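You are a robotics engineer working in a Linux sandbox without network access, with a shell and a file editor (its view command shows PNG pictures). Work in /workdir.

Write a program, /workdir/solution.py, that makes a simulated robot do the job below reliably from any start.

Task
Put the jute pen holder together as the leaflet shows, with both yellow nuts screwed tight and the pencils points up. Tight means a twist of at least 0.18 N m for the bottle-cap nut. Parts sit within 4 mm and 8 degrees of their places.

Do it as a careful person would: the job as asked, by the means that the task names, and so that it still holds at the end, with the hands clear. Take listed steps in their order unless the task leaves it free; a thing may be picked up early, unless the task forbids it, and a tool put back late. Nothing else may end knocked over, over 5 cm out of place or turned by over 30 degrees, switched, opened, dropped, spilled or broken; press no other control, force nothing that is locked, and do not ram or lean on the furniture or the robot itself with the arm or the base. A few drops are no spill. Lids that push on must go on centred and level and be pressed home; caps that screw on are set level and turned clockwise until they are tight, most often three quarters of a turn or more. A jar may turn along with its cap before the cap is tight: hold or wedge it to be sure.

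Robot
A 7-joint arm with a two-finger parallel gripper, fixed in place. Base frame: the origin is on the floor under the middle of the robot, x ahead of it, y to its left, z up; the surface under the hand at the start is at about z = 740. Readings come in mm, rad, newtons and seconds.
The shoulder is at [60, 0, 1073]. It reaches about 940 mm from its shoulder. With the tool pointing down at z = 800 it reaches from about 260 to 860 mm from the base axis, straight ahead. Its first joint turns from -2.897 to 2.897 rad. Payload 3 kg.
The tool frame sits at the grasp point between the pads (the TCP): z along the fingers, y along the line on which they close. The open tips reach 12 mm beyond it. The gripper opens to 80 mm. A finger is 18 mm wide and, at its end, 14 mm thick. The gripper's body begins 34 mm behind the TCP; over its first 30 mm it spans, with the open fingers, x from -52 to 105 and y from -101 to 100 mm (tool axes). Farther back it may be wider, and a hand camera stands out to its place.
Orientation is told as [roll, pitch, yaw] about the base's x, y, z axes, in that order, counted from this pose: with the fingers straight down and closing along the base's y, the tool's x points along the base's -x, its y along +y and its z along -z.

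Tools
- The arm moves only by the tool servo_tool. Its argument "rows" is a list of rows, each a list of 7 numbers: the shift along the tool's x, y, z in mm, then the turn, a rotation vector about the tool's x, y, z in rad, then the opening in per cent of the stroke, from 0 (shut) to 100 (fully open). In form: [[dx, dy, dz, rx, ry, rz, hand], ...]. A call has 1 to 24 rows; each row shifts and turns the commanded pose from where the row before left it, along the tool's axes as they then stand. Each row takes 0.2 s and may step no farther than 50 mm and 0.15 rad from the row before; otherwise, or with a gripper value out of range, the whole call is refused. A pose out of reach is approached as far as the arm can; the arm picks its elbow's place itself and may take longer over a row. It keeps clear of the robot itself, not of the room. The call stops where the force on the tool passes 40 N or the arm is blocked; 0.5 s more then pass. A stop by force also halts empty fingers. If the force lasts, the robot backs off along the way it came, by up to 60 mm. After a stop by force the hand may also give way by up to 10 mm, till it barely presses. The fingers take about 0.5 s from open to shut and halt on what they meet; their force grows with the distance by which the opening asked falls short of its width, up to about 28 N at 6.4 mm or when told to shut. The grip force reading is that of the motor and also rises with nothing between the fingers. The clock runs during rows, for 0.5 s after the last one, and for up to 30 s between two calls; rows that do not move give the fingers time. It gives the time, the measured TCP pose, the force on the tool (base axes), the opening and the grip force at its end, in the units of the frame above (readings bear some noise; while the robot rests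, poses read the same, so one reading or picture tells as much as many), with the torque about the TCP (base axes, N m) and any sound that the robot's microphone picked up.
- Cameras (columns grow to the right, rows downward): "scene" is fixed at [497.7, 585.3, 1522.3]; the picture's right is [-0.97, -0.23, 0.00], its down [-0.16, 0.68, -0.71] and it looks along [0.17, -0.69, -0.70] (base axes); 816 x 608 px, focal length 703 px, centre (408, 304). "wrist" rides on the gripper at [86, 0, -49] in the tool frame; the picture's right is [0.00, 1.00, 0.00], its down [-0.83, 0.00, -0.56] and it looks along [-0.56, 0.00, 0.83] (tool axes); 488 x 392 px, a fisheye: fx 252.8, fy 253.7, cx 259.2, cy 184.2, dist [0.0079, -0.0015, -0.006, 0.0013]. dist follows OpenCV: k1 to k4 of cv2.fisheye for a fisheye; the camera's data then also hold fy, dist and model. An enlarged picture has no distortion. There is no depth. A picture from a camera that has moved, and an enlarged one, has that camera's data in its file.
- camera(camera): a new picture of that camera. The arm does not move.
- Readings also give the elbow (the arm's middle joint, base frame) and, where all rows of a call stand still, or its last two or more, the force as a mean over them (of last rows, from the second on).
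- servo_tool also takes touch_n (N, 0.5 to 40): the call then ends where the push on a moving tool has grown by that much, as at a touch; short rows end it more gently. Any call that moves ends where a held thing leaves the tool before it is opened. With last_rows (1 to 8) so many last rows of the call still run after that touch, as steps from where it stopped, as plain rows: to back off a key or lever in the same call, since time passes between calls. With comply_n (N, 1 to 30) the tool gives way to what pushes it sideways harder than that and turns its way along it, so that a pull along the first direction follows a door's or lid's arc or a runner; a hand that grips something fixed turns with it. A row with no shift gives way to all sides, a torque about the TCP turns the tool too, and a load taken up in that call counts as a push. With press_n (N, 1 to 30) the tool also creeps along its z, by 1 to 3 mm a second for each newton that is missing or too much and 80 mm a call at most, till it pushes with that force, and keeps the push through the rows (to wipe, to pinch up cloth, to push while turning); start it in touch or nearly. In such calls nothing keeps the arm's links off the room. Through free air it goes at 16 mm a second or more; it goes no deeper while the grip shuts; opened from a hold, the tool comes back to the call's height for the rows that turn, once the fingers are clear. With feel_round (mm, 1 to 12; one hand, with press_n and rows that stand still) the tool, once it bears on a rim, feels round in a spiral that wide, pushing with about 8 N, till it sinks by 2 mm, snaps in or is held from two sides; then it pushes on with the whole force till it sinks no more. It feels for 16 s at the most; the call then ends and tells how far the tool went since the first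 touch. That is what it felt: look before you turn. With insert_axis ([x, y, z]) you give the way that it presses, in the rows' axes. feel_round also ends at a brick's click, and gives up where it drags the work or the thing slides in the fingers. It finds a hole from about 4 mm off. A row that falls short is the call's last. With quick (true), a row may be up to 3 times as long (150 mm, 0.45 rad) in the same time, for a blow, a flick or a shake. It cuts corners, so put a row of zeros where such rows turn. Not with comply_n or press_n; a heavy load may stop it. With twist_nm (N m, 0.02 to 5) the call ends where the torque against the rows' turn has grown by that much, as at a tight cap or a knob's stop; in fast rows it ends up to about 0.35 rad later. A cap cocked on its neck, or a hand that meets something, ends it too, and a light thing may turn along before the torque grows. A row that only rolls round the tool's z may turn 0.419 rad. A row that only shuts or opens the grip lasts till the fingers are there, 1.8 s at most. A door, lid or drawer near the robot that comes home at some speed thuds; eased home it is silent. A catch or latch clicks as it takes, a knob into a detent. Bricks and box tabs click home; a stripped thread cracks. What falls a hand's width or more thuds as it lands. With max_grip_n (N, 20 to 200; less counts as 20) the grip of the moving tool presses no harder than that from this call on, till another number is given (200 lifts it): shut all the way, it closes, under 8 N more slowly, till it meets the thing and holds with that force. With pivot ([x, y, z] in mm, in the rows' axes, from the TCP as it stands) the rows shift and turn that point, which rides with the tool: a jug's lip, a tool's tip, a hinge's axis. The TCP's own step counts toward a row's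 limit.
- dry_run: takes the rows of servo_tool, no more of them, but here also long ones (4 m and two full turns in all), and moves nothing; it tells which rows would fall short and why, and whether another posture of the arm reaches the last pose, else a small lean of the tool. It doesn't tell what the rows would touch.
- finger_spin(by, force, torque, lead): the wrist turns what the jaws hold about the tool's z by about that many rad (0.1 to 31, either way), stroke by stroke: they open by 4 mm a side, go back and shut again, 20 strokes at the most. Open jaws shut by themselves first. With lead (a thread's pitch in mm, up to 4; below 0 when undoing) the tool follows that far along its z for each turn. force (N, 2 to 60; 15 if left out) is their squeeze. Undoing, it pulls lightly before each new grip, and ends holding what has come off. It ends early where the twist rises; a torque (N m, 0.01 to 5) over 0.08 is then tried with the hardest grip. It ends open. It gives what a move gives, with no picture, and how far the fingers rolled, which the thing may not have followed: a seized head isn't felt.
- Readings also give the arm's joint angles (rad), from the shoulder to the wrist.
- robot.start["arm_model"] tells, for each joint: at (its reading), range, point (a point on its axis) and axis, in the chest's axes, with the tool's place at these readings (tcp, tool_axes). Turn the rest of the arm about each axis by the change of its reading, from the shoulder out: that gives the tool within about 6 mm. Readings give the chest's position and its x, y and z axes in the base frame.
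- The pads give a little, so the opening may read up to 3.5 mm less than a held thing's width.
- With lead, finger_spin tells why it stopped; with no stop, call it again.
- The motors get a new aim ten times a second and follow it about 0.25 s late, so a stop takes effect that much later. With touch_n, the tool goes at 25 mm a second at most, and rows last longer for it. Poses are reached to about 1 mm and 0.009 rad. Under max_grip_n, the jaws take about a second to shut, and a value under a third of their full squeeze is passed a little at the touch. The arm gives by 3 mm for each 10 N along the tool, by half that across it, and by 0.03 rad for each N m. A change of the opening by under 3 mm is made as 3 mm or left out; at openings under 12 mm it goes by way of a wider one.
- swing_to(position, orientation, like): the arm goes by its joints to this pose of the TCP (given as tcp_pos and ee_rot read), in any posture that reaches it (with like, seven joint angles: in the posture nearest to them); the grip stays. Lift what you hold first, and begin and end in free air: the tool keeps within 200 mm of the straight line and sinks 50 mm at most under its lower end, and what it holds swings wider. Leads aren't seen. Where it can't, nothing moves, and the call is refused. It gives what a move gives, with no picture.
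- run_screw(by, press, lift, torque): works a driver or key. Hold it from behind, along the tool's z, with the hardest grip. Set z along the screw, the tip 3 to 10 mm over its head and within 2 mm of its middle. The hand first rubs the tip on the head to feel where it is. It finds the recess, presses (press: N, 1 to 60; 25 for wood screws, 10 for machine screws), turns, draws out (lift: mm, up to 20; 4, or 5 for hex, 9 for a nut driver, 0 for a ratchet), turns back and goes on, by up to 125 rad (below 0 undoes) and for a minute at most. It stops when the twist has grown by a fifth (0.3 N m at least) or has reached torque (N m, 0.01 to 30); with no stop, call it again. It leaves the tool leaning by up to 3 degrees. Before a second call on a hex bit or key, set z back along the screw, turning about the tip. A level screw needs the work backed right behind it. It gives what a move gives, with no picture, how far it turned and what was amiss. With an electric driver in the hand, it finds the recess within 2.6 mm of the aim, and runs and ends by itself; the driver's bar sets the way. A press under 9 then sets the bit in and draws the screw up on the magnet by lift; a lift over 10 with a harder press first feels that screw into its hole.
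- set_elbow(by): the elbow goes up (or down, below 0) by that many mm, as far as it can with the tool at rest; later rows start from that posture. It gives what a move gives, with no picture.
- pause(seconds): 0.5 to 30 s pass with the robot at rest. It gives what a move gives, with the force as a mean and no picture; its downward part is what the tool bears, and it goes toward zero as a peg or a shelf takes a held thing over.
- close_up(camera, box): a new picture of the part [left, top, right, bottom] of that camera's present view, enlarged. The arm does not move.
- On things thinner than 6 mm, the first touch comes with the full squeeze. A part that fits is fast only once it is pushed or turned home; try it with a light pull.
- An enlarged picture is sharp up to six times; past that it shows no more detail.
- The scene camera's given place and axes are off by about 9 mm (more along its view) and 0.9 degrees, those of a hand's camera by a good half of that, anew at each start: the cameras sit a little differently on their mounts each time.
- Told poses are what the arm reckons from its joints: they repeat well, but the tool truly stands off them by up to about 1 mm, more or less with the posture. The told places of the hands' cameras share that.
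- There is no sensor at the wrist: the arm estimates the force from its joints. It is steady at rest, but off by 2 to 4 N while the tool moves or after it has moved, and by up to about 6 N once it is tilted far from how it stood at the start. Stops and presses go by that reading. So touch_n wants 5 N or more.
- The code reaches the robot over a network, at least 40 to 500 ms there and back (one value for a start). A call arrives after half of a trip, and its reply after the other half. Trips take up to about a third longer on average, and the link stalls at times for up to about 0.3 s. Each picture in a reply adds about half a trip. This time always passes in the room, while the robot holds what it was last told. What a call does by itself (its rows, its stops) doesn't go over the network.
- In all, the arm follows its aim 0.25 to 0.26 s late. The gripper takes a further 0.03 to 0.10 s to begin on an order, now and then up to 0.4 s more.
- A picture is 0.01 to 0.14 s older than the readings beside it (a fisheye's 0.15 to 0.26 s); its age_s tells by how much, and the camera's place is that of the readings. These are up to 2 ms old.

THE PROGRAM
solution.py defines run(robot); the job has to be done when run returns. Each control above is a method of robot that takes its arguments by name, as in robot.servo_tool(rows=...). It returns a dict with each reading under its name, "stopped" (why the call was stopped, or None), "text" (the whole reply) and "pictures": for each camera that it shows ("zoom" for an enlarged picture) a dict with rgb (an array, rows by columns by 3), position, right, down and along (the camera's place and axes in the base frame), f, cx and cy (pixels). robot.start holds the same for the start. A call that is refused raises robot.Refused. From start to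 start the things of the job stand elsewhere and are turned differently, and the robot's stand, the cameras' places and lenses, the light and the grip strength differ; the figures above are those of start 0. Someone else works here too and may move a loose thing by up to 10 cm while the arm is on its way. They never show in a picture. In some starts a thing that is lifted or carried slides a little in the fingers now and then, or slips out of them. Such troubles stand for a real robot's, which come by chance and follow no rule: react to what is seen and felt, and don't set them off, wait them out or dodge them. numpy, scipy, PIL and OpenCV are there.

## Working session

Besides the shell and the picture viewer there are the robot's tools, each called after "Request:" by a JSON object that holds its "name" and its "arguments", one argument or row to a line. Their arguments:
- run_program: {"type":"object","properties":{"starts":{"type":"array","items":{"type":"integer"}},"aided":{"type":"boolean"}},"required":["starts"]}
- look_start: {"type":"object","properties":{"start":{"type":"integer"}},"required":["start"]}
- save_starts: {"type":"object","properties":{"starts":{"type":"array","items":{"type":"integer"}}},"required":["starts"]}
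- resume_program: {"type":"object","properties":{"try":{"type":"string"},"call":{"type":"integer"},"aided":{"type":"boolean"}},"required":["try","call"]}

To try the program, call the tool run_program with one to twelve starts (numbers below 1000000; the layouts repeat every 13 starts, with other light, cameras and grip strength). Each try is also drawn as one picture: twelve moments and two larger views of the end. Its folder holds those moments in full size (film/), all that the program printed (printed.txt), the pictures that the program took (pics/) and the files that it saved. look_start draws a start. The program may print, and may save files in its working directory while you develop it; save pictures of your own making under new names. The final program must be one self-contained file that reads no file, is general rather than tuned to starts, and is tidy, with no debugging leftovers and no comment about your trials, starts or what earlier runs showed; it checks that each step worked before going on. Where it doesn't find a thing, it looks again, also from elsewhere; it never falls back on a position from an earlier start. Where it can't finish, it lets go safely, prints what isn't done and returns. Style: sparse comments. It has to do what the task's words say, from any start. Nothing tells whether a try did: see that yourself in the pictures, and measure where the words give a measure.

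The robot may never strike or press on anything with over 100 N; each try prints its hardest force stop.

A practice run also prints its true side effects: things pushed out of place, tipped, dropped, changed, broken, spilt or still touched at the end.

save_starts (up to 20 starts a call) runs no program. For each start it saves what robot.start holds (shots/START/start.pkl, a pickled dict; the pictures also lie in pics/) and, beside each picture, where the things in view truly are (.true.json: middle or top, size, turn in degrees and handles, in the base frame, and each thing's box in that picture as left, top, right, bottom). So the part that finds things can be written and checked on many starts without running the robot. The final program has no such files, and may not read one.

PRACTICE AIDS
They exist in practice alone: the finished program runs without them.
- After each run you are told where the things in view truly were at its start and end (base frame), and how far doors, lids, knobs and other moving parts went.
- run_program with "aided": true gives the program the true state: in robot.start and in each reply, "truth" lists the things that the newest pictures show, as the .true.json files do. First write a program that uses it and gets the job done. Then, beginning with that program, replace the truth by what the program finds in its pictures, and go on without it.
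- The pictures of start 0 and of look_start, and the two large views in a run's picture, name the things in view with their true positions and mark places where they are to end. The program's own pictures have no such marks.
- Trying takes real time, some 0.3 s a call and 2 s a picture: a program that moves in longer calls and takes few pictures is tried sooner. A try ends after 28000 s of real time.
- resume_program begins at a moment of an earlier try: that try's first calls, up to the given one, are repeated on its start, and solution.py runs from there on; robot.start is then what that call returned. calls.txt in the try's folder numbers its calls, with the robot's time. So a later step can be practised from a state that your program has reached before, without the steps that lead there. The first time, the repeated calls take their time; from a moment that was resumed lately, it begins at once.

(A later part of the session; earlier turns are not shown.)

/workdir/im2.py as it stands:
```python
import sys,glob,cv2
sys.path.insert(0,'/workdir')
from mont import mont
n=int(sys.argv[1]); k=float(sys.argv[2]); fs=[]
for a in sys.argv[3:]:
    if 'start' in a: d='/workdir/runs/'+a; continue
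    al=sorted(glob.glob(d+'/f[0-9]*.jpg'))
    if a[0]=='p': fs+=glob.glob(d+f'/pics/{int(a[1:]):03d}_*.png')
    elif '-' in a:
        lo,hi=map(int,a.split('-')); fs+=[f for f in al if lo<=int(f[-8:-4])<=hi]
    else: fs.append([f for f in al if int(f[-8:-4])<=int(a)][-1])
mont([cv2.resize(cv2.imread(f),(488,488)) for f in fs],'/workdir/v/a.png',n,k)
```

Request:
{"name": "run_program", "arguments": {
  "starts": [147,148,149,150,151,152,153,154,155,156,157,158],
  "aided": true
}}

```text
start 147: the program ran to its end; ended at 1409 s after 746 calls; force stops 0; side effects: none; picture: runs/053_start147/film.png
truly, at the start (base frame, mm): marble pen holder base middle [487.0, 564.0, 773.0], turned -55.0 degrees; tall twine-wound can middle [261.0, 650.0, 798.0], turned -169.0 degrees; short twine-wound can middle [347.0, 543.0, 775.0], turned -25.0 degrees; white cotton reel middle [283.0, 442.0, 757.0], turned 63.0 degrees; white cotton reel middle [341.0, 744.0, 757.0], turned -2.0 degrees; plywood yoke middle [588.0, 630.0, 758.0], turned -52.0 degrees; red bangle middle [372.0, 332.0, 746.0], turned -95.0 degrees; green bangle middle [455.0, 266.0, 746.0], turned -116.0 degrees; green bangle middle [589.0, 413.0, 746.0], turned 35.0 degrees; red bangle middle [628.0, 328.0, 746.0], turned -116.0 degrees; orange divider middle [432.0, 769.0, 772.0], turned -52.0 degrees; blue divider middle [467.0, 796.0, 772.0], turned -52.0 degrees; red colouring pencil middle [704.0, 442.0, 758.0], turned -142.0 degrees; yellow colouring pencil middle [731.0, 463.0, 758.0], turned 38.0 degrees; blue colouring pencil middle [674.0, 419.0, 758.0], turned 38.0 degrees; bottle-cap nut middle [184.0, 744.0, 747.0], turned -125.0 degrees
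truly, at the end (base frame, mm): marble pen holder base middle [486.0, 564.0, 773.0], turned -56.0 degrees; tall twine-wound can middle [480.0, 601.0, 816.0], turned 175.0 degrees; short twine-wound can middle [518.0, 546.0, 793.0], turned -27.0 degrees; white cotton reel middle [558.0, 487.0, 775.0], turned -12.0 degrees; white cotton reel middle [440.0, 660.0, 775.0], turned -76.0 degrees; plywood yoke middle [500.0, 573.0, 794.0], turned -56.0 degrees; red bangle middle [481.0, 601.0, 803.0], turned -91.0 degrees; green bangle middle [518.0, 545.0, 803.0], turned -162.0 degrees; green bangle middle [480.0, 601.0, 815.0], turned 18.0 degrees; red bangle middle [517.0, 546.0, 815.0], turned -6.0 degrees; orange divider middle [518.0, 546.0, 816.0], turned 125.0 degrees; blue divider middle [518.0, 547.0, 816.0], turned 35.0 degrees; red colouring pencil middle [429.0, 572.0, 829.0], turned 56.0 degrees; yellow colouring pencil middle [453.0, 541.0, 828.0], turned 86.0 degrees; blue colouring pencil middle [474.0, 504.0, 829.0], turned 56.0 degrees; bottle-cap nut middle [440.0, 660.0, 804.0], turned 62.0 degrees
Trying to fit the reel: the grip missed.
Trying to fit the red bangle: the red bangle slipped out.
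calls 746 clock 1408.9 left 0 setbacks 2

start 148: the program ran to its end; ended at 1319 s after 661 calls; force stops 0; side effects: none; picture: runs/053_start148/film.png
truly, at the start (base frame, mm): marble pen holder base middle [603.0, -232.0, 773.0], turned -136.0 degrees; tall twine-wound can middle [848.0, -15.0, 798.0], turned -98.0 degrees; short twine-wound can middle [656.0, 87.0, 775.0], turned -57.0 degrees; white cotton reel middle [949.0, -65.0, 757.0], turned -70.0 degrees; white cotton reel middle [612.0, -93.0, 757.0], turned 159.0 degrees; plywood yoke middle [737.0, -311.0, 758.0], turned -135.0 degrees; red bangle middle [277.0, -283.0, 746.0], turned -78.0 degrees; green bangle middle [418.0, -378.0, 746.0], turned -87.0 degrees; green bangle middle [411.0, -197.0, 746.0], turned 157.0 degrees; red bangle middle [636.0, -410.0, 746.0], turned 23.0 degrees; orange divider middle [857.0, -141.0, 772.0], turned -135.0 degrees; blue divider middle [888.0, -172.0, 772.0], turned -135.0 degrees; red colouring pencil middle [565.0, -449.0, 758.0], turned 135.0 degrees; yellow colouring pencil middle [589.0, -473.0, 758.0], turned -45.0 degrees; blue colouring pencil middle [538.0, -422.0, 758.0], turned -45.0 degrees; bottle-cap nut middle [704.0, 13.0, 747.0], turned -31.0 degrees
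truly, at the end (base frame, mm): marble pen holder base middle [603.0, -229.0, 773.0], turned -136.0 degrees; tall twine-wound can middle [638.0, -218.0, 816.0], turned -124.0 degrees; short twine-wound can middle [591.0, -264.0, 793.0], turned -94.0 degrees; white cotton reel middle [539.0, -313.0, 775.0], turned 98.0 degrees; white cotton reel middle [690.0, -168.0, 775.0], turned -158.0 degrees; plywood yoke middle [614.0, -242.0, 794.0], turned -137.0 degrees; red bangle middle [592.0, -264.0, 815.0], turned -123.0 degrees; green bangle middle [592.0, -265.0, 803.0], turned -123.0 degrees; green bangle middle [637.0, -218.0, 815.0], turned 171.0 degrees; red bangle middle [638.0, -219.0, 803.0], turned -3.0 degrees; orange divider middle [591.0, -263.0, 816.0], turned -136.0 degrees; blue divider middle [591.0, -264.0, 816.0], turned -46.0 degrees; red colouring pencil middle [605.0, -171.0, 828.0], turned -19.0 degrees; yellow colouring pencil middle [576.0, -200.0, 828.0], turned 11.0 degrees; blue colouring pencil middle [545.0, -228.0, 828.0], turned 12.0 degrees; bottle-cap nut middle [690.0, -168.0, 804.0], turned -145.0 degrees
calls 661 clock 1318.4 left 0 setbacks 0

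start 149: the program ran to its end; ended at 1006 s after 633 calls; force stops 0; side effects: none; picture: runs/053_start149/film.png
truly, at the start (base frame, mm): marble pen holder base middle [517.0, 451.0, 773.0], turned -83.0 degrees; tall twine-wound can middle [303.0, 542.0, 798.0], turned 152.0 degrees; short twine-wound can middle [318.0, 667.0, 775.0], turned -55.0 degrees; white cotton reel middle [548.0, 632.0, 757.0], turned -8.0 degrees; white cotton reel middle [515.0, 710.0, 757.0], turned -127.0 degrees; plywood yoke middle [637.0, 457.0, 758.0], turned -88.0 degrees; red bangle middle [295.0, 454.0, 746.0], turned -94.0 degrees; green bangle middle [318.0, 342.0, 746.0], turned 82.0 degrees; green bangle middle [491.0, 187.0, 746.0], turned 69.0 degrees; red bangle middle [830.0, 216.0, 746.0], turned -9.0 degrees; orange divider middle [592.0, 660.0, 772.0], turned -88.0 degrees; blue divider middle [635.0, 662.0, 772.0], turned -88.0 degrees; red colouring pencil middle [622.0, 237.0, 758.0], turned -178.0 degrees; yellow colouring pencil middle [656.0, 238.0, 758.0], turned 2.0 degrees; blue colouring pencil middle [584.0, 235.0, 758.0], turned 2.0 degrees; bottle-cap nut middle [383.0, 531.0, 747.0], turned 92.0 degrees
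truly, at the end (base frame, mm): marble pen holder base middle [516.0, 451.0, 773.0], turned -84.0 degrees; tall twine-wound can middle [529.0, 486.0, 816.0], turned 129.0 degrees; short twine-wound can middle [536.0, 420.0, 793.0], turned -78.0 degrees; white cotton reel middle [543.0, 348.0, 775.0], turned 80.0 degrees; white cotton reel middle [520.0, 557.0, 775.0], turned 170.0 degrees; plywood yoke middle [532.0, 453.0, 794.0], turned -84.0 degrees; red bangle middle [529.0, 485.0, 803.0], turned -108.0 degrees; green bangle middle [530.0, 487.0, 815.0], turned 77.0 degrees; green bangle middle [536.0, 421.0, 803.0], turned -23.0 degrees; red bangle middle [537.0, 419.0, 815.0], turned 55.0 degrees; orange divider middle [537.0, 421.0, 816.0], turned -84.0 degrees; blue divider middle [537.0, 421.0, 816.0], turned 6.0 degrees; red colouring pencil middle [470.0, 489.0, 828.0], turned 3.0 degrees; yellow colouring pencil middle [475.0, 446.0, 828.0], turned 82.0 degrees; blue colouring pencil middle [480.0, 405.0, 829.0], turned 81.0 degrees; bottle-cap nut middle [521.0, 557.0, 804.0], turned 41.0 degrees
calls 633 clock 1006.0 left 0 setbacks 0

start 150: the program ran to its end; ended at 1121 s after 715 calls; force stops 0; side effects: none; picture: runs/053_start150/film.png
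truly, at the start (base frame, mm): marble pen holder base middle [531.0, 382.0, 773.0], turned -106.0 degrees; tall twine-wound can middle [620.0, 639.0, 798.0], turned -77.0 degrees; short twine-wound can middle [499.0, 581.0, 775.0], turned -118.0 degrees; white cotton reel middle [349.0, 494.0, 757.0], turned 67.0 degrees; white cotton reel middle [706.0, 609.0, 757.0], turned -147.0 degrees; plywood yoke middle [682.0, 325.0, 758.0], turned -94.0 degrees; red bangle middle [673.0, 217.0, 746.0], turned -72.0 degrees; green bangle middle [731.0, 22.0, 746.0], turned -91.0 degrees; green bangle middle [314.0, 57.0, 746.0], turned 83.0 degrees; red bangle middle [488.0, 158.0, 746.0], turned 93.0 degrees; orange divider middle [659.0, 532.0, 772.0], turned -94.0 degrees; blue divider middle [703.0, 529.0, 772.0], turned -94.0 degrees; red colouring pencil middle [644.0, 108.0, 758.0], turned 176.0 degrees; yellow colouring pencil middle [678.0, 105.0, 758.0], turned -4.0 degrees; blue colouring pencil middle [606.0, 110.0, 758.0], turned -4.0 degrees; bottle-cap nut middle [377.0, 386.0, 747.0], turned 40.0 degrees
truly, at the end (base frame, mm): marble pen holder base middle [530.0, 383.0, 773.0], turned -106.0 degrees; tall twine-wound can middle [556.0, 411.0, 816.0], turned -42.0 degrees; short twine-wound can middle [537.0, 347.0, 793.0], turned -137.0 degrees; white cotton reel middle [576.0, 480.0, 775.0], turned 43.0 degrees; plywood yoke middle [547.0, 379.0, 794.0], turned -106.0 degrees; red bangle middle [555.0, 411.0, 803.0], turned 31.0 degrees; green bangle middle [556.0, 411.0, 815.0], turned -58.0 degrees; green bangle middle [537.0, 347.0, 803.0], turned 27.0 degrees; red bangle middle [536.0, 347.0, 815.0], turned 7.0 degrees; orange divider middle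 [537.0, 346.0, 816.0], turned -107.0 degrees; blue divider middle [537.0, 346.0, 816.0], turned -16.0 degrees; red colouring pencil middle [503.0, 435.0, 828.0], turned -2.0 degrees; yellow colouring pencil middle [491.0, 395.0, 828.0], turned 95.0 degrees; blue colouring pencil middle [478.0, 352.0, 829.0], turned 78.0 degrees; bottle-cap nut middle [575.0, 479.0, 804.0], turned 1.0 degrees; bottle-cap nut middle [516.0, 278.0, 804.0], turned 118.0 degrees
Trying to fit the yoke: the yoke slipped out.
calls 715 clock 1121.3 left 0 setbacks 1

start 151: the program ran to its end; ended at 1039 s after 641 calls; force stops 0; side effects: none; picture: runs/053_start151/film.png
truly, at the start (base frame, mm): marble pen holder base middle [591.0, 185.0, 773.0], turned -89.0 degrees; tall twine-wound can middle [344.0, 453.0, 798.0], turned -23.0 degrees; short twine-wound can middle [596.0, 483.0, 775.0], turned -33.0 degrees; white cotton reel middle [702.0, 475.0, 757.0], turned -173.0 degrees; white cotton reel middle [415.0, 22.0, 757.0], turned -138.0 degrees; plywood yoke middle [708.0, 182.0, 758.0], turned -83.0 degrees; red bangle middle [527.0, -107.0, 746.0], turned -113.0 degrees; green bangle middle [513.0, -234.0, 746.0], turned -117.0 degrees; green bangle middle [419.0, 93.0, 746.0], turned -73.0 degrees; red bangle middle [624.0, -115.0, 746.0], turned 89.0 degrees; orange divider middle [647.0, 381.0, 772.0], turned -83.0 degrees; blue divider middle [690.0, 387.0, 772.0], turned -83.0 degrees; red colouring pencil middle [711.0, -39.0, 758.0], turned -173.0 degrees; yellow colouring pencil middle [745.0, -34.0, 758.0], turned 7.0 degrees; blue colouring pencil middle [673.0, -43.0, 758.0], turned 7.0 degrees; bottle-cap nut middle [404.0,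 349.0, 747.0], turned -31.0 degrees
truly, at the end (base frame, mm): marble pen holder base middle [590.0, 186.0, 773.0], turned -88.0 degrees; tall twine-wound can middle [606.0, 220.0, 816.0], turned 40.0 degrees; short twine-wound can middle [607.0, 154.0, 793.0], turned -32.0 degrees; white cotton reel middle [603.0, 292.0, 775.0], turned 8.0 degrees; white cotton reel middle [610.0, 81.0, 775.0], turned -175.0 degrees; plywood yoke middle [607.0, 186.0, 794.0], turned -89.0 degrees; red bangle middle [607.0, 221.0, 803.0], turned -82.0 degrees; green bangle middle [607.0, 153.0, 803.0], turned -136.0 degrees; green bangle middle [606.0, 220.0, 815.0], turned -60.0 degrees; red bangle middle [607.0, 154.0, 815.0], turned -20.0 degrees; orange divider middle [607.0, 154.0, 816.0], turned -89.0 degrees; blue divider middle [607.0, 154.0, 816.0], turned 1.0 degrees; red colouring pencil middle [548.0, 226.0, 828.0], turned 28.0 degrees; yellow colouring pencil middle [548.0, 182.0, 829.0], turned 59.0 degrees; blue colouring pencil middle [550.0, 143.0, 828.0], turned 54.0 degrees; bottle-cap nut middle [603.0, 291.0, 804.0], turned -51.0 degrees
calls 641 clock 1038.5 left 0 setbacks 0

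start 152: the program ran to its end; ended at 1140 s after 656 calls; force stops 0; side effects: none; picture: runs/053_start152/film.png
truly, at the start (base frame, mm): marble pen holder base middle [589.0, 275.0, 773.0], turned -83.0 degrees; tall twine-wound can middle [663.0, 498.0, 798.0], turned -116.0 degrees; short twine-wound can middle [444.0, 515.0, 775.0], turned -165.0 degrees; white cotton reel middle [590.0, 526.0, 757.0], turned -92.0 degrees; white cotton reel middle [827.0, 419.0, 757.0], turned 110.0 degrees; plywood yoke middle [772.0, 256.0, 758.0], turned -94.0 degrees; red bangle middle [422.0, 341.0, 746.0], turned -152.0 degrees; green bangle middle [404.0, 53.0, 746.0], turned -60.0 degrees; green bangle middle [617.0, 80.0, 746.0], turned 131.0 degrees; red bangle middle [493.0, -85.0, 746.0], turned -1.0 degrees; orange divider middle [749.0, 463.0, 772.0], turned -94.0 degrees; blue divider middle [793.0, 460.0, 772.0], turned -94.0 degrees; red colouring pencil middle [732.0, 39.0, 758.0], turned 176.0 degrees; yellow colouring pencil middle [766.0, 36.0, 758.0], turned -4.0 degrees; blue colouring pencil middle [695.0, 41.0, 758.0], turned -4.0 degrees; bottle-cap nut middle [482.0, 60.0, 747.0], turned -14.0 degrees
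truly, at the end (base frame, mm): marble pen holder base middle [588.0, 276.0, 773.0], turned -84.0 degrees; tall twine-wound can middle [600.0, 310.0, 816.0], turned -132.0 degrees; short twine-wound can middle [607.0, 244.0, 793.0], turned 171.0 degrees; white cotton reel middle [593.0, 382.0, 775.0], turned -176.0 degrees; white cotton reel middle [615.0, 174.0, 775.0], turned 106.0 degrees; plywood yoke middle [604.0, 278.0, 794.0], turned -84.0 degrees; red bangle middle [601.0, 310.0, 803.0], turned -163.0 degrees; green bangle middle [607.0, 245.0, 803.0], turned -114.0 degrees; green bangle middle [601.0, 311.0, 815.0], turned 119.0 degrees; red bangle middle [607.0, 245.0, 815.0], turned -36.0 degrees; orange divider middle [607.0, 244.0, 816.0], turned -84.0 degrees; blue divider middle [608.0, 244.0, 816.0], turned 6.0 degrees; red colouring pencil middle [542.0, 313.0, 828.0], turned 29.0 degrees; yellow colouring pencil middle [547.0, 271.0, 828.0], turned 66.0 degrees; blue colouring pencil middle [549.0, 227.0, 829.0], turned 64.0 degrees; bottle-cap nut middle [615.0, 173.0, 804.0], turned -68.0 degrees
calls 656 clock 1140.3 left 0 setbacks 0

start 153: the program ran to its end; ended at 1095 s after 648 calls; force stops 0; side effects: none; picture: runs/053_start153/film.png
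truly, at the start (base frame, mm): marble pen holder base middle [713.0, 172.0, 773.0], turned -94.0 degrees; tall twine-wound can middle [779.0, 463.0, 798.0], turned -134.0 degrees; short twine-wound can middle [672.0, 370.0, 775.0], turned -139.0 degrees; white cotton reel middle [712.0, 465.0, 757.0], turned 104.0 degrees; white cotton reel middle [490.0, 102.0, 757.0], turned 65.0 degrees; plywood yoke middle [843.0, 174.0, 758.0], turned -90.0 degrees; red bangle middle [531.0, 211.0, 746.0], turned 150.0 degrees; green bangle middle [643.0, -58.0, 746.0], turned 71.0 degrees; green bangle middle [579.0, 96.0, 746.0], turned -2.0 degrees; red bangle middle [500.0, -89.0, 746.0], turned 122.0 degrees; orange divider middle [805.0, 379.0, 772.0], turned -90.0 degrees; blue divider middle [849.0, 379.0, 772.0], turned -90.0 degrees; red colouring pencil middle [820.0, -46.0, 758.0], turned -180.0 degrees; yellow colouring pencil middle [854.0, -45.0, 758.0], turned 0.0 degrees; blue colouring pencil middle [782.0, -46.0, 758.0], turned 0.0 degrees; bottle-cap nut middle [522.0, 457.0, 747.0], turned -154.0 degrees
truly, at the end (base frame, mm): marble pen holder base middle [712.0, 173.0, 773.0], turned -95.0 degrees; tall twine-wound can middle [729.0, 204.0, 816.0], turned -108.0 degrees; short twine-wound can middle [724.0, 140.0, 793.0], turned -158.0 degrees; white cotton reel middle [737.0, 277.0, 775.0], turned 19.0 degrees; white cotton reel middle [718.0, 67.0, 775.0], turned 0.0 degrees; plywood yoke middle [728.0, 172.0, 794.0], turned -95.0 degrees; red bangle middle [730.0, 205.0, 803.0], turned 145.0 degrees; green bangle middle [724.0, 140.0, 803.0], turned 22.0 degrees; green bangle middle [728.0, 203.0, 815.0], turned 3.0 degrees; red bangle middle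 [723.0, 139.0, 815.0], turned 76.0 degrees; orange divider middle [722.0, 139.0, 816.0], turned -93.0 degrees; blue divider middle [723.0, 138.0, 816.0], turned -4.0 degrees; red colouring pencil middle [674.0, 219.0, 828.0], turned -73.0 degrees; yellow colouring pencil middle [671.0, 176.0, 828.0], turned 49.0 degrees; blue colouring pencil middle [667.0, 134.0, 828.0], turned 58.0 degrees; bottle-cap nut middle [736.0, 277.0, 804.0], turned -20.0 degrees
Trying to fit the red pencil: the way was blocked.
calls 648 clock 1095.0 left 0 setbacks 1

start 154: the program ran to its end; ended at 1088 s after 688 calls; force stops 0; side effects: none; picture: runs/053_start154/film.png
truly, at the start (base frame, mm): marble pen holder base middle [566.0, 252.0, 773.0], turned -97.0 degrees; tall twine-wound can middle [400.0, 438.0, 798.0], turned -172.0 degrees; short twine-wound can middle [432.0, 538.0, 775.0], turned 77.0 degrees; white cotton reel middle [580.0, 511.0, 757.0], turned -33.0 degrees; white cotton reel middle [484.0, 396.0, 757.0], turned 178.0 degrees; plywood yoke middle [680.0, 243.0, 758.0], turned -95.0 degrees; red bangle middle [348.0, 220.0, 746.0], turned 129.0 degrees; green bangle middle [375.0, 71.0, 746.0], turned 172.0 degrees; green bangle middle [769.0, 17.0, 746.0], turned -63.0 degrees; red bangle middle [483.0, 56.0, 746.0], turned 164.0 degrees; orange divider middle [661.0, 451.0, 772.0], turned -95.0 degrees; blue divider middle [705.0, 447.0, 772.0], turned -95.0 degrees; red colouring pencil middle [637.0, 27.0, 758.0], turned 175.0 degrees; yellow colouring pencil middle [671.0, 24.0, 758.0], turned -5.0 degrees; blue colouring pencil middle [600.0, 30.0, 758.0], turned -5.0 degrees; bottle-cap nut middle [565.0, 426.0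, 747.0], turned -174.0 degrees
truly, at the end (base frame, mm): marble pen holder base middle [566.0, 253.0, 773.0], turned -97.0 degrees; tall twine-wound can middle [585.0, 283.0, 816.0], turned 162.0 degrees; short twine-wound can middle [579.0, 218.0, 793.0], turned 61.0 degrees; white cotton reel middle [594.0, 356.0, 775.0], turned 28.0 degrees; white cotton reel middle [569.0, 147.0, 775.0], turned 80.0 degrees; plywood yoke middle [583.0, 250.0, 794.0], turned -97.0 degrees; red bangle middle [585.0, 282.0, 803.0], turned 114.0 degrees; green bangle middle [586.0, 282.0, 815.0], turned -179.0 degrees; green bangle middle [577.0, 219.0, 803.0], turned -69.0 degrees; red bangle middle [579.0, 218.0, 815.0], turned 97.0 degrees; orange divider middle [579.0, 220.0, 816.0], turned -96.0 degrees; blue divider middle [579.0, 220.0, 816.0], turned -7.0 degrees; red colouring pencil middle [533.0, 301.0, 829.0], turned 106.0 degrees; yellow colouring pencil middle [525.0, 257.0, 828.0], turned 63.0 degrees; blue colouring pencil middle [521.0, 216.0, 828.0], turned 32.0 degrees; bottle-cap nut middle [594.0, 355.0, 804.0], turned 146.0 degrees
Trying to fit the red pencil: the red pencil slipped out.
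calls 688 clock 1088.1 left 0 setbacks 1

start 155: the program ran to its end; ended at 1540 s after 752 calls; force stops 0; side effects: ph nut0 on the floor; picture: runs/053_start155/film.png
truly, at the start (base frame, mm): marble pen holder base middle [534.0, 326.0, 773.0], turned -84.0 degrees; tall twine-wound can middle [434.0, 558.0, 798.0], turned -88.0 degrees; short twine-wound can middle [532.0, 551.0, 775.0], turned -34.0 degrees; white cotton reel middle [301.0, 450.0, 757.0], turned -87.0 degrees; white cotton reel middle [316.0, 539.0, 757.0], turned 3.0 degrees; plywood yoke middle [678.0, 336.0, 758.0], turned -87.0 degrees; red bangle middle [464.0, 84.0, 746.0], turned -85.0 degrees; green bangle middle [360.0, 182.0, 746.0], turned 138.0 degrees; green bangle middle [323.0, 71.0, 746.0], turned 148.0 degrees; red bangle middle [554.0, 128.0, 746.0], turned -120.0 degrees; orange divider middle [629.0, 539.0, 772.0], turned -87.0 degrees; blue divider middle [673.0, 541.0, 772.0], turned -87.0 degrees; red colouring pencil middle [667.0, 116.0, 758.0], turned -177.0 degrees; yellow colouring pencil middle [701.0, 118.0, 758.0], turned 3.0 degrees; blue colouring pencil middle [629.0, 114.0, 758.0], turned 3.0 degrees; bottle-cap nut middle [665.0, 643.0, 747.0], turned -3.0 degrees
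truly, at the end (base frame, mm): marble pen holder base middle [534.0, 326.0, 773.0], turned -84.0 degrees; tall twine-wound can middle [546.0, 361.0, 816.0], turned -109.0 degrees; short twine-wound can middle [554.0, 295.0, 793.0], turned -57.0 degrees; white cotton reel middle [560.0, 224.0, 775.0], turned 169.0 degrees; white cotton reel middle [540.0, 432.0, 775.0], turned -1.0 degrees; plywood yoke middle [550.0, 327.0, 794.0], turned -84.0 degrees; red bangle middle [464.0, 84.0, 746.0], turned -85.0 degrees; green bangle middle [360.0, 182.0, 746.0], turned 138.0 degrees; green bangle middle [323.0, 71.0, 746.0], turned 148.0 degrees; red bangle middle [554.0, 128.0, 746.0], turned -120.0 degrees; orange divider middle [629.0, 539.0, 772.0], turned -87.0 degrees; blue divider middle [673.0, 541.0, 772.0], turned -87.0 degrees; red colouring pencil middle [667.0, 116.0, 758.0], turned -177.0 degrees; yellow colouring pencil middle [701.0, 118.0, 758.0], turned 3.0 degrees; blue colouring pencil middle [629.0, 114.0, 758.0], turned 3.0 degrees; bottle-cap nut middle [-63.0, 655.0, 7.0], turned -82.0 degrees
Trying to fit the nut: the nut slipped out.
Trying to fit the nut: the nut is not to be found.
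Trying to fit the nut: the nut is not to be found.
Trying to fit the nut: the nut cannot be gripped where it is.
Trying to fit the nut: the nut is not to be found.
Trying to fit the nut: the nut cannot be gripped where it is.
Trying to fit the nut: the nut is not to be found.
Trying to fit the nut: the nut cannot be gripped where it is.
Trying to fit the nut: the nut is not to be found.
Trying to fit the nut: the nut is not to be found.
ne 2111, in dislodge
    raise Setback(f"the {thing.kind} cannot be gripped where it is")
          ~~~~~~~^^^^^^^^^^^^^^^^^^^^^^^^^^^^^^^^^^^^^^^^^^^^^^^^^^^
  File "solution.py", line 2661, in _sb
    if _S[n] > _LIM[0] or _S["clock"] > _LIM[1]: raise KeyboardInterrupt("dev abort")
                                                 ^^^^^^^^^^^^^^^^^^^^^^^^^^^^^^^^^^^^
KeyboardInterrupt: dev abort

calls 752 clock 1539.8 left 15 setbacks 11

start 156: the program ran to its end; ended at 1440 s after 991 calls; force stops 1, the hardest at 40 N; side effects: ph upper is still touched; picture: runs/053_start156/film.png
truly, at the start (base frame, mm): marble pen holder base middle [678.0, -79.0, 773.0], turned -136.0 degrees; tall twine-wound can middle [807.0, 162.0, 798.0], turned -94.0 degrees; short twine-wound can middle [900.0, 121.0, 775.0], turned -110.0 degrees; white cotton reel middle [697.0, 173.0, 757.0], turned -174.0 degrees; white cotton reel middle [531.0, -177.0, 757.0], turned 7.0 degrees; plywood yoke middle [764.0, -166.0, 758.0], turned -134.0 degrees; red bangle middle [349.0, -275.0, 746.0], turned -34.0 degrees; green bangle middle [675.0, -253.0, 746.0], turned 59.0 degrees; green bangle middle [418.0, -29.0, 746.0], turned 107.0 degrees; red bangle middle [680.0, -404.0, 746.0], turned -27.0 degrees; orange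 divider middle [879.0, 7.0, 772.0], turned -134.0 degrees; blue divider middle [911.0, -23.0, 772.0], turned -134.0 degrees; red colouring pencil middle [594.0, -307.0, 758.0], turned 136.0 degrees; yellow colouring pencil middle [617.0, -334.0, 758.0], turned -44.0 degrees; blue colouring pencil middle [567.0, -281.0, 758.0], turned -44.0 degrees; bottle-cap nut middle [494.0, 71.0, 747.0], turned -160.0 degrees
truly, at the end (base frame, mm): marble pen holder base middle [678.0, -79.0, 773.0], turned -136.0 degrees; tall twine-wound can middle [715.0, -66.0, 817.0], turned -113.0 degrees; short twine-wound can middle [666.0, -112.0, 793.0], turned -66.0 degrees; white cotton reel middle [764.0, -16.0, 775.0], turned 170.0 degrees; white cotton reel middle [613.0, -164.0, 775.0], turned -59.0 degrees; plywood yoke middle [689.0, -90.0, 794.0], turned -136.0 degrees; red bangle middle [667.0, -111.0, 815.0], turned -91.0 degrees; green bangle middle [715.0, -65.0, 815.0], turned 162.0 degrees; green bangle middle [667.0, -111.0, 803.0], turned 11.0 degrees; red bangle middle [715.0, -65.0, 803.0], turned -4.0 degrees; orange divider middle [673.0, -109.0, 842.0], turned -130.0 degrees; blue divider middle [663.0, -120.0, 858.0], turned -47.0 degrees; red colouring pencil middle [594.0, -307.0, 758.0], turned 136.0 degrees; yellow colouring pencil middle [617.0, -334.0, 758.0], turned -44.0 degrees; blue colouring pencil middle [567.0, -281.0, 758.0], turned -44.0 degrees; bottle-cap nut middle [614.0, -163.0, 804.0], turned 157.0 degrees
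Trying to fit the orange divider: the orange divider sticks on its way down.
Trying to fit the blue divider: the way was blocked.
Trying to fit the blue divider: the way was blocked.
Trying to fit the blue divider: the blue divider does not pass the orange divider.
Trying to fit the blue divider: the blue divider has slid in the fingers.
Trying to fit the blue divider: the blue divider does not pass the orange divider.
Trying to fit the blue divider: the blue divider does not pass the orange divider.
Trying to fit the blue divider: the blue divider does not pass the orange divider.
Trying to fit the blue divider: the blue divider has slid in the fingers.
Trying to fit the blue divider: the blue divider has slid in the fingers.
Trying to fit the blue divider: the blue divider has slid in the fingers.
n_hand
    raise Setback(f"the {held.kind} does not sit in the hand as it should")
          ~~~~~~~^^^^^^^^^^^^^^^^^^^^^^^^^^^^^^^^^^^^^^^^^^^^^^^^^^^^^^^^^^
  File "solution.py", line 2661, in _sb
    if _S[n] > _LIM[0] or _S["clock"] > _LIM[1]: raise KeyboardInterrupt("dev abort")
                                                 ^^^^^^^^^^^^^^^^^^^^^^^^^^^^^^^^^^^^
KeyboardInterrupt: dev abort

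calls 991 clock 1439.6 left 7 setbacks 12

start 157: the program ran to its end; ended at 1208 s after 634 calls; force stops 0; side effects: none; picture: runs/053_start157/film.png
truly, at the start (base frame, mm): marble pen holder base middle [281.0, -543.0, 773.0], turned 176.0 degrees; tall twine-wound can middle [551.0, -402.0, 798.0], turned 43.0 degrees; short twine-wound can middle [478.0, -555.0, 775.0], turned -91.0 degrees; white cotton reel middle [353.0, -367.0, 757.0], turned 56.0 degrees; plywood yoke middle [278.0, -686.0, 758.0], turned 178.0 degrees; red bangle middle [113.0, -444.0, 746.0], turned -2.0 degrees; green bangle middle [68.0, -548.0, 746.0], turned 11.0 degrees; green bangle middle [-15.0, -701.0, 746.0], turned -96.0 degrees; red bangle middle [129.0, -315.0, 746.0], turned 60.0 degrees; orange divider middle [485.0, -658.0, 772.0], turned 178.0 degrees; blue divider middle [483.0, -702.0, 772.0], turned 178.0 degrees; red colouring pencil middle [60.0, -653.0, 758.0], turned 88.0 degrees; yellow colouring pencil middle [59.0, -688.0, 758.0], turned -92.0 degrees; blue colouring pencil middle [62.0, -616.0, 758.0], turned -92.0 degrees; bottle-cap nut middle [264.0, -408.0, 747.0], turned 65.0 degrees; bottle-cap nut middle [360.0, -421.0, 747.0], turned 93.0 degrees
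truly, at the end (base frame, mm): marble pen holder base middle [282.0, -542.0, 773.0], turned 177.0 degrees; tall twine-wound can middle [315.0, -559.0, 816.0], turned 19.0 degrees; short twine-wound can middle [248.0, -557.0, 793.0], turned -110.0 degrees; white cotton reel middle [177.0, -552.0, 775.0], turned -38.0 degrees; white cotton reel middle [386.0, -564.0, 775.0], turned 105.0 degrees; plywood yoke middle [281.0, -557.0, 794.0], turned 177.0 degrees; red bangle middle [249.0, -557.0, 815.0], turned -66.0 degrees; green bangle middle [315.0, -560.0, 815.0], turned 7.0 degrees; green bangle middle [248.0, -556.0, 803.0], turned -79.0 degrees; red bangle middle [315.0, -558.0, 803.0], turned 77.0 degrees; orange divider middle [247.0, -557.0, 816.0], turned 178.0 degrees; blue divider middle [247.0, -556.0, 816.0], turned -92.0 degrees; red colouring pencil middle [326.0, -504.0, 828.0], turned -66.0 degrees; yellow colouring pencil middle [283.0, -502.0, 828.0], turned -29.0 degrees; blue colouring pencil middle [240.0, -496.0, 829.0], turned -35.0 degrees; bottle-cap nut middle [176.0, -552.0, 804.0], turned 46.0 degrees
calls 634 clock 1207.4 left 0 setbacks 0

start 158: the program ran to its end; ended at 1573 s after 864 calls; force stops 0; side effects: none; picture: runs/053_start158/film.png
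truly, at the start (base frame, mm): marble pen holder base middle [613.0, 289.0, 773.0], turned -101.0 degrees; tall twine-wound can middle [614.0, 502.0, 798.0], turned -72.0 degrees; short twine-wound can middle [371.0, 407.0, 775.0], turned 125.0 degrees; white cotton reel middle [592.0, 582.0, 757.0], turned -76.0 degrees; white cotton reel middle [758.0, 528.0, 757.0], turned 46.0 degrees; plywood yoke middle [729.0, 244.0, 758.0], turned -95.0 degrees; red bangle middle [524.0, -23.0, 746.0], turned -152.0 degrees; green bangle middle [406.0, -7.0, 746.0], turned -159.0 degrees; green bangle middle [404.0, 96.0, 746.0], turned 97.0 degrees; red bangle middle [535.0, 75.0, 746.0], turned 17.0 degrees; orange divider middle [711.0, 451.0, 772.0], turned -95.0 degrees; blue divider middle [755.0, 447.0, 772.0], turned -95.0 degrees; red colouring pencil middle [685.0, 27.0, 758.0], turned 175.0 degrees; yellow colouring pencil middle [720.0, 24.0, 758.0], turned -5.0 degrees; blue colouring pencil middle [648.0, 31.0, 758.0], turned -5.0 degrees; bottle-cap nut middle [479.0, 209.0, 747.0], turned -11.0 degrees
truly, at the end (base frame, mm): marble pen holder base middle [612.0, 289.0, 773.0], turned -101.0 degrees; tall twine-wound can middle [635.0, 318.0, 816.0], turned -86.0 degrees; short twine-wound can middle [620.0, 253.0, 793.0], turned 105.0 degrees; white cotton reel middle [649.0, 389.0, 775.0], turned 173.0 degrees; plywood yoke middle [627.0, 286.0, 794.0], turned -101.0 degrees; red bangle middle [621.0, 253.0, 815.0], turned 156.0 degrees; green bangle middle [621.0, 253.0, 803.0], turned 138.0 degrees; green bangle middle [635.0, 317.0, 815.0], turned 107.0 degrees; red bangle middle [636.0, 317.0, 803.0], turned 36.0 degrees; orange divider middle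 [620.0, 253.0, 816.0], turned -102.0 degrees; blue divider middle [619.0, 253.0, 816.0], turned -12.0 degrees; red colouring pencil middle [580.0, 338.0, 828.0], turned -8.0 degrees; yellow colouring pencil middle [572.0, 297.0, 828.0], turned 33.0 degrees; blue colouring pencil middle [563.0, 256.0, 829.0], turned 64.0 degrees; bottle-cap nut middle [606.0, 183.0, 804.0], turned -32.0 degrees; bottle-cap nut middle [648.0, 389.0, 804.0], turned 77.0 degrees
Trying to fit the orange divider: the orange divider slipped out.
Trying to fit the orange divider: a place is out of reach.
Trying to fit the orange divider: a place is out of reach.
Trying to fit the orange divider: a place is out of reach.
Trying to fit the orange divider: the orange divider cannot be gripped where it is.
Trying to fit the orange divider: the grip missed.
Trying to fit the yellow pencil: the yellow pencil slipped out.
Trying to fit the yellow pencil: the yellow pencil slipped out.
calls 864 clock 1573.1 left 0 setbacks 8
```

```bash
cd /workdir; python an.py 053_start156 | grep -E "divider" | cut -c1-700 | head -8; echo; python an.py 053_start155 | grep -E "^ *[0-9]+ nut" | cut -c1-330 | head -7
```

```text
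 470 orange divider c0.8+0.7 t18 rm12.0 sl 32: 97 |put c0.3 rm2.9 l0: 88 b79 83(e2.2) s97 82(e3.7) > <stopped: stopped in row 3: the force on the tool passed its limit at 4> STOP28 STOP32 STOP26 STOP31 STOP26 STOP31 STOP25 STOP29 STOP26 STOP30 STOP24 STOP29 <!!! SETBACK the orange divider sticks on its way down>
 508 orange divider |put c0.2 rm6.9 l0: 52 b78 59 s96 61 > STOP22 STOP26 STOP21 STOP25 STOP18 STOP23 STOP17 STOP22 STOP18 STOP22 STOP17 STOP20 low66.7 78 True
 536 orange divider 68
 537 blue divider   c2.1+1.1 t-46 rm12.0 sl 30: 98 |put c0.5 rm4.5 l0: 92 b78 72 o45 62 > <!!! SETBACK the way was blocked>
 560 blue divider   |put c7.5 rm4.7 l0: 94 b77 79 o27 STOP3 61 > <!!! SETBACK the way was blocked>
 570 blue divider   |put c14.8 rm4.5 l2: 87 b73 76 o26 61 > 57 o41 STOP12 <touch error -4.7> 45(e2.7) o5 STOP12 <touch error -5.1> 63 o26 STOP13 <touch error -6.5> 53(e4.0) o16 STOP11 <touch error -3.6> 63 o23 STOP14 <touch error -6.6> 51(e3.8) o12 STOP11 <touch error -3.7> 41(e6.2) o6 STOP8 <touch error -0.7> 47(e7.0) o26 STOP9 <touch error -1.6> 60 o28 STOP13 <touch error -6.0> 44(e3.7) o11 STOP11 <touch error -3.6> <!!! SETBACK the blue divider does not pass the orange divider>
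 630 blue divider   45(e6.1) |put c0.0 rm12.0 l0: 46(e5.9) low-0.4
 642 blue divider   c0.0+0.2 t-0 rm12.0 sl 147: 94 |put c0.2 rm6.2 l0: 91 b76 89 o56 83 > 87 o57 STOP10 <touch error -3.4> 88 o40 STOP13 <touch error -5.5> 76 o37 STOP13 <touch error -6.5> 77 o33 <!!! SETBACK the blue divider has slid in the fingers>

 219 nut            c0.1+0.0 t-10 rm11.4 sl 158: 100 |put c0.1 rm4.3 l0: 95 b85 94 b94 91 > STOP1 low59.7 96 True
 296 nut            <planning rough=True True 0.8s> STOPOVER c5.0+12.0 t-34 rm2.9 sl 2: 100 63 |put c0.0 rm12.0 l0: <stopped: the held thing left the tool; the commanded pose is now the m> <SOUND heard: thud> <SOUND heard: thud> <!!! SETBACK the nut slipped out>
 312 nut            <SEARCH nut [460.78 439.49 850.27]> 0 <CONFIRM False nut [558.5 442.9 747.7] tilt 180 TRUTH [([-63.0, 655.0, 7.0], -82.0, 180)]> <!!! SETBACK the nut is not to be found>
 342 nut            <SEARCH nut [460.78 439.49 850.27]> 13 <CONFIRM False nut [695.4 164.4 747.1] tilt 0 TRUTH [([-63.0, 655.0, 7.0], -82.0, 180)]> 18 <CONFIRM False nut [254.   85.1 747.7] tilt 180 TRUTH [([-63.0, 655.0, 7.0], -82.0, 180)]> 91 <CONFIRM False nut [575.4 211.5 772.9] tilt 90 TRUTH [([-63.0, 655.0, 7.0], -82.0, 18
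 410 nut            <SEARCH nut [460.78 439.49 850.27]> 39 <CONFIRM False nut [551.2 441.8 747.7] tilt 180 TRUTH [([-63.0, 655.0, 7.0], -82.0, 180)]> 2 <CONFIRM False nut [695.8 165.1 747.1] tilt 0 TRUTH [([-63.0, 655.0, 7.0], -82.0, 180)]> 36 <CONFIRM False nut [501.2 363.9 765.7] tilt 180 TRUTH [([-63.0, 655.0, 7.0], -82.0, 18
 484 nut            <planning rough=True False 1.1s> <planning rough=True False 1.0s> <blockers []> <!!! SETBACK the nut cannot be gripped where it is>
 484 nut            <SEARCH nut [809.07 570.19 747.66]> <!!! SETBACK the nut is not to be found>
```

```bash
cd /workdir && awk '/STEP fit the orange divider/{f=1} f' runs/053_start156/log.txt | grep -v "STATE" | head -90 | cut -c1-165
```

```text
[ 470  762.8] === STEP fit the orange divider [33. 16. 48.]
[ 470  762.8]   plan c0.8+0.7 w4 at [-13.   0.  51.] tilt 18 pick hd -178 roll -0 op 18 rm 12.0 slack 32
[ 475  770.5]     fit orange divider sh 0.97 d [0.01 0.32 0.11] deg [-0.  -0.  -0.2] 0.1s
[ 475  770.5]         truth err [0.49 0.61 0.1 ] tilt 0 mine 0.0
[ 477  775.0]       move ok err [-0.24 -0.46  0.55] mrad [-3. -3. -1.] F [0.6, 0.0, 2.1] touch
[ 478  776.2]       grip (-10,) -> 3.6 25.1 F [0.6, 0.0, 2.1]
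[ 480  778.7]   taken width 3.6
[ 480  778.7]   put seat [33. 16. 48.] c0.3 hd 180 op 12 rm 2.9 lift 0
[ 485  784.8]     fit orange divider sh 0.88 d [-0.    0.23 -0.29] deg [ 0.2  0.  -0.4] 0.2s
[ 485  784.8]         truth err [ 0.58  0.39 -0.11] tilt 0 mine 0.2
[ 485  784.8]     fit base           sh 0.79 d [-0.19  0.55  0.44] deg [ 0.  -0.   0.1] 0.2s
[ 485  784.8]         truth err [0.21 0.32 0.42] tilt 0 mine 0.0
[ 487  787.4]     fit orange divider sh 0.83 d [-0.   -0.05 -3.2 ] deg [ 0.   0.  -0.2] 0.2s
[ 487  787.4]         truth err [1.72 1.28 0.37] tilt 5 mine 0.3
[ 487  787.4]     fit short can      sh 0.97 d [0.23 0.48 0.37] deg [ 0.  0. -0.] 0.1s
[ 487  787.4]         truth err [-0.1  -0.66  0.34] tilt 0 mine 0.0
[ 487  787.4]   sight (88, 'short can') foot 99.6 offset [0.23 0.48 0.  ]
[ 490  792.2]       move ok err [-0.26 -0.07  1.73] mrad [-5.  3.  0.] F [-1.4, -0.3, 11.0] touch
[ 491  792.2]     fit orange divider sh 0.82 d [-0.    0.03 -0.57] deg [ 0.1 -0.   0.2] 0.2s
[ 491  792.2]         truth err [ 2.5   2.04 -1.88] tilt 8 mine 0.3
[ 491  792.2]   passed foot 82.1
[ 492  793.6]   stopped: stopped in row 3: the force on the tool passed its limit at 40 N (the readings are from after the stop); the commanded pose is now the measu
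[ 492  793.6]       move STOP err [ 1.    0.1  27.59] mrad [0. 0. 0.] F [-2.6, -0.2, 9.7] touch
[ 493  794.9]       move STOP err [-0.7  -0.4  31.69] mrad [0. 0. 0.] F [0.8, 0.5, 1.7] touch
[ 494  796.0]       move STOP err [ 0.8  -0.5  26.19] mrad [-1. -1.  1.] F [-0.1, 0.4, 1.4] touch
[ 495  797.0]       move STOP err [ 0.    0.8  30.89] mrad [ 1. -1. -0.] F [0.0, -0.5, 0.9] touch
[ 497  799.6]       move STOP err [ 0.4  -0.5  26.12] mrad [0. 0. 0.] F [-0.3, -0.5, -0.8] touch
[ 498  800.9]       move STOP err [-0.5   0.3  31.42] mrad [0. 0. 0.] F [0.2, 0.9, -0.6] touch
[ 500  803.4]       move STOP err [ 0.2   0.4  24.92] mrad [0. 0. 0.] F [-0.4, -0.2, 1.8] touch
[ 501  804.8]       move STOP err [-0.3  -0.3  29.42] mrad [0. 0. 0.] F [1.0, -0.2, 1.3] touch
[ 503  807.2]       move STOP err [ 0.3  -0.1  25.59] mrad [0. 0. 0.] F [-0.1, 1.2, -1.3] touch
[ 504  808.5]       move STOP err [ 0.3  -0.2  30.09] mrad [-0.  0.  2.] F [-0.4, 0.3, -0.4] touch
[ 506  811.1]       move STOP err [ 0.1   0.1  24.39] mrad [0. 0. 0.] F [1.1, -0.4, -0.1] touch
[ 507  812.4]       move STOP err [ 0.5  -0.2  28.59] mrad [0. 0. 0.] F [0.5, -0.7, 1.1] touch
[ 507  812.4] !!! SETBACK the orange divider sticks on its way down
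[ 507  812.4]       at [ 653.9 -122.2  874.1] q [-0.34  0.41  0.12  2.11  0.46  0.5  -1.41]
[ 508  816.8]       move ok err [-0.92  0.62  0.38] mrad [-1. -1. -1.] F [0.3, -0.1, -0.5] touch
[ 508  816.8] === STEP fit the orange divider [33. 16. 48.]
[ 508  816.8]   put seat [33. 16. 48.] c0.2 hd -180 op 12 rm 6.9 lift 0
[ 510  818.2]     fit orange divider sh 0.52 d [-0.    0.11 -0.81] deg [-0.1  0.   0.1] 0.2s
[ 510  818.2]     fit base           sh 0.78 d [0.08 0.08 0.18] deg [-0. -0.  0.] 0.2s
[ 510  818.2]         truth err [0.29 0.41 0.15] tilt 0 mine 0.0
[ 512  820.8]     fit orange divider sh 0.59 d [-0.   -0.01 -0.31] deg [ 0.1 -0.  -0.1] 0.2s
[ 512  820.8]     fit short can      sh 0.96 d [-0.58 -0.98  0.17] deg [ 0.  0. -0.] 0.1s
[ 512  820.8]         truth err [-0.81 -0.04  0.14] tilt 0 mine 0.0
[ 512  820.8]   sight (88, 'short can') foot 102.0 offset [-0.58 -0.98  0.  ]
[ 515  825.8]       move ok err [ 0.38  0.2  -0.36] mrad [-4.  3. -2.] F [-0.5, -0.6, 0.7] touch
[ 516  825.8]     fit orange divider sh 0.61 d [-0.   -0.01 -0.91] deg [ 0.1  0.  -0.2] 0.2s
[ 516  825.8]   passed foot 79.7
[ 517  827.5]       move STOP err [-0.4  -0.1  21.65] mrad [0. 0. 0.] F [1.1, 0.7, 0.0] touch
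[ 518  828.7]       move STOP err [ 0.3  -0.1  26.25] mrad [0. 0. 0.] F [0.7, 0.3, 0.1] touch
[ 519  829.8]       move STOP err [-0.1  -0.1  20.75] mrad [0. 0. 0.] F [0.4, -0.3, 0.4] touch
[ 520  831.2]       move STOP err [ 0.3  -0.1  25.25] mrad [0. 0. 0.] F [0.2, 0.0, 1.2] touch
[ 522  833.9]       move STOP err [-0.2  -0.4  17.85] mrad [0. 0. 0.] F [0.1, 1.1, 1.4] touch
[ 523  835.0]       move STOP err [-0.1  -0.1  22.85] mrad [0. 0. 0.] F [-0.1, -0.1, 1.8] touch
[ 525  837.6]       move STOP err [ 0.4   0.2  17.15] mrad [0. 0. 0.] F [0.2, 1.0, 0.4] touch
[ 526  838.9]       move STOP err [-0.3   0.   21.65] mrad [0. 0. 0.] F [-0.6, 1.8, 2.0] touch
[ 528  841.5]       move STOP err [ 0.5  -0.3  17.95] mrad [0. 0. 0.] F [1.3, -0.1, -0.1] touch
[ 529  843.0]       move STOP err [-0.2   0.   21.55] mrad [0. 0. 0.] F [-0.4, 1.1, 2.1] touch
[ 531  845.5]       move STOP err [ 0.3  -0.1  17.05] mrad [0. 0. 0.] F [1.1, -0.5, 0.8] touch
[ 532  847.1]       move STOP err [ 0.5  -0.4  19.65] mrad [ 0. -0.  2.] F [0.6, 0.1, 2.3] touch
[ 532  847.1]   lowered foot 66.7 F [0.6, 0.1, 2.3]
[ 533  848.3]       grip (13,) -> 13.0 0.0 F [1.1, 0.2, 0.1]
[ 536  850.8]     fit orange divider sh 0.78 d [ 0.39  1.45 -0.02] deg [0.  0.  0.1] 0.1s
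[ 536  850.8]     fit orange divider sh 0.56 d [-0.49  0.28 -1.33] deg [-0.1 -0.8 -0. ] 0.2s
[ 536  850.8]   traced True
[ 536  850.8] === STEP straighten the orange divider [33. 16. 48.]
[ 537  850.8]     fit orange divider sh 0.68 d [-1.6  -0.43 -0.02] deg [0. 0. 0.] 0.1s
[ 537  850.8]     fit orange divider sh 0.67 d [-11.04   9.89   0.02] deg [ 0.  -0.   0.1] 0.1s
[ 537  850.8]     fit orange divider sh 0.74 d [ 0.35 -6.07 -0.03] deg [0.  0.  0.1] 0.1s
[ 537  850.8]     fit orange divider sh 0.22 d [ 3.05 -4.62 -0.01] deg [-0.  -0.   9.2] 0.1s
[ 537  850.8]     fit orange divider sh 0.37 d [  7.45 -11.16  -0.01] deg [0.  0.  0.1] 0.1s
[ 537  850.8]     fit orange divider sh 0.33 d [-7.06  1.74 -0.02] deg [ 0.  -0.   0.1] 0.1s
[ 537  850.8]     fit orange divider sh 0.35 d [-9.78 10.57  0.01] deg [0.  0.  6.4] 0.1s
[ 537  850.8] === STEP fit the blue divider [33. 16. 48.]
[ 537  850.8]   plan c2.1+1.1 w50 at [ 0.  0. 51.] tilt -46 pick hd -88 roll -0 op 64 rm 12.0 slack 30
[ 541  857.3]     fit blue divider   sh 0.98 d [-0.25  0.4   0.1 ] deg [ 0.  -0.   0.2] 0.1s
[ 541  857.3]         truth err [-0.13 -0.03  0.14] tilt 0 mine 0.0
[ 543  861.8]       move ok err [-0.32 -0.37  0.88] mrad [2. 5. 4.] F [-0.1, -0.5, 1.5] touch
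[ 544  863.0]       grip (36,) -> 49.4 24.8 F [-0.3, -0.3, 1.8]
[ 546  865.7]   taken width 49.4
[ 546  865.7]   put seat [33. 16. 48.] c0.5 hd 0 op 58 rm 4.5 lift 0
[ 548  867.3] REFUSED swing_to it found no way there; nothing moved
[ 552  878.2]     fit blue divider   sh 0.36 d [-0.    0.1  -0.83] deg [ 0.1  0.  -0.1] 0.2s
[ 552  878.2]         truth err [-1.   -1.32 -0.19] tilt 3 mine 0.3
[ 552  878.2]     fit blue divider   sh 0.92 d [-0.23  0.07 -0.66] deg [-0.2  2.8 -0.2] 0.2s
[ 552  878.2]         truth err [-0.11 -0.27  0.  ] tilt 3 mine 2.7
[ 552  878.2]     fit blue divider   sh 0.53 d [5.75 0.17 3.35] deg [ 0.1  5.1 -0.1] 0.2s
[ 552  878.2]     fit base           sh 0.78 d [-0.3  -0.73 -0.11] deg [-0.  0. -0.] 0.3s
[ 552  878.2]         truth err [-0.   -0.32 -0.14] tilt 0 mine 0.0
```

```bash
cd /workdir && python im2.py 4 0.6 053_start156/ 485 487 491 510 536 537 554 650-656 >/dev/null; cat src/e_fit.py | sed -n '/^class Sight/,$p'
```

```text
class Sight:
    """A thing in a view; place(x) gives the camera's and the thing's pose for parameters x."""

    def __init__(self, view, thing, place, others=(), step=2.0):
        self.view, self.thing, self.place, self.others, self.step = view, thing, place, others, step

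    def outline(self, x):
        camera, pose = self.place(x)
        outline = Outline(self.view, camera, self.thing.at(pose), self.others, self.step)
        nudges = np.eye(len(x)) * 1e-4
        outline.jacobian = np.column_stack([outline.shift(*self.place(x + d)) / 1e-4 for d in nudges])
        return outline


def fit(sights, sigma, trials=None, reaches=(2.5, 1.0), x=None):
    """Parameters that lay the outlines on the pictures' edges, and the share of them that fits."""
    sigma = np.asarray(sigma, float)
    x = np.zeros(len(sigma)) if x is None else np.array(x, float)
    if trials is not None:
        total = np.zeros(len(trials))
        for o in (sight.outline(x) for sight in sights):
            if len(o.uv):
                shifts = trials @ o.jacobian.T
                o.scan(np.percentile(np.abs(shifts / o.scale).max(0), 80) + 1, 30)
                score = ndimage.maximum_filter1d(o.score, 3, axis=1)
                index = np.rint(shifts / o.pitch).astype(int) + o.taps
                valid = (index >= 0) & (index <= 2 * o.taps)
                total += (score[np.arange(len(o.uv)), np.clip(index, 0, 2 * o.taps)] * valid).sum(1)
        x = x + trials[(total * np.exp(-((trials / sigma) ** 2).sum(1) / 60)).argmax()]
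    share = 0.0
    for reach in reaches:
        outlines = [o for o in (sight.outline(x) for sight in sights) if len(o.uv)]
        if sum(len(o.uv) for o in outlines) < 10:
            return x, 0.0
        for o in outlines:
            o.scan(reach, 14)
        scale = np.concatenate([o.scale for o in outlines])
        jacobian = np.vstack([o.jacobian for o in outlines]) / scale[:, None]
        step = np.zeros(len(x))
        for width in reach * np.array([0.7, 0.4, 0.25]):
            for o in outlines:
                o.match(o.jacobian @ step, width)
            offset = np.concatenate([o.offset for o in outlines]) / scale
            weight = np.concatenate([o.weight for o in outlines])
            noise = np.hypot(0.5 * width, 0.4 / scale)
            for _ in range(4):
                error = offset - jacobian @ step
                w = weight / (1 + (error / noise) ** 2) ** 2 / (2 * noise) ** 2
                normal = (jacobian.T * w) @ jacobian + np.diag(sigma ** -2)
                step = np.linalg.solve(normal, jacobian.T @ (w * offset) - x / sigma ** 2)
        x = x + step
        error = offset - jacobian @ step
        share = np.mean(np.clip(weight * 5 - 0.75, 0, 1) * (np.abs(error) < np.hypot(0.4, 0.8 / scale)))
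    return x, float(share)


def grid(size, **axes):
    """Trial parameters: for each index ('i0', ...) a pair of reach and spacing."""
    ranges = [np.zeros(1)] * size
    for name, (reach, spacing) in axes.items():
        n = int(round(reach / spacing))
        ranges[int(name[1:])] = np.arange(-n, n + 1) * spacing
    return np.array(list(itertools.product(*ranges)))
```

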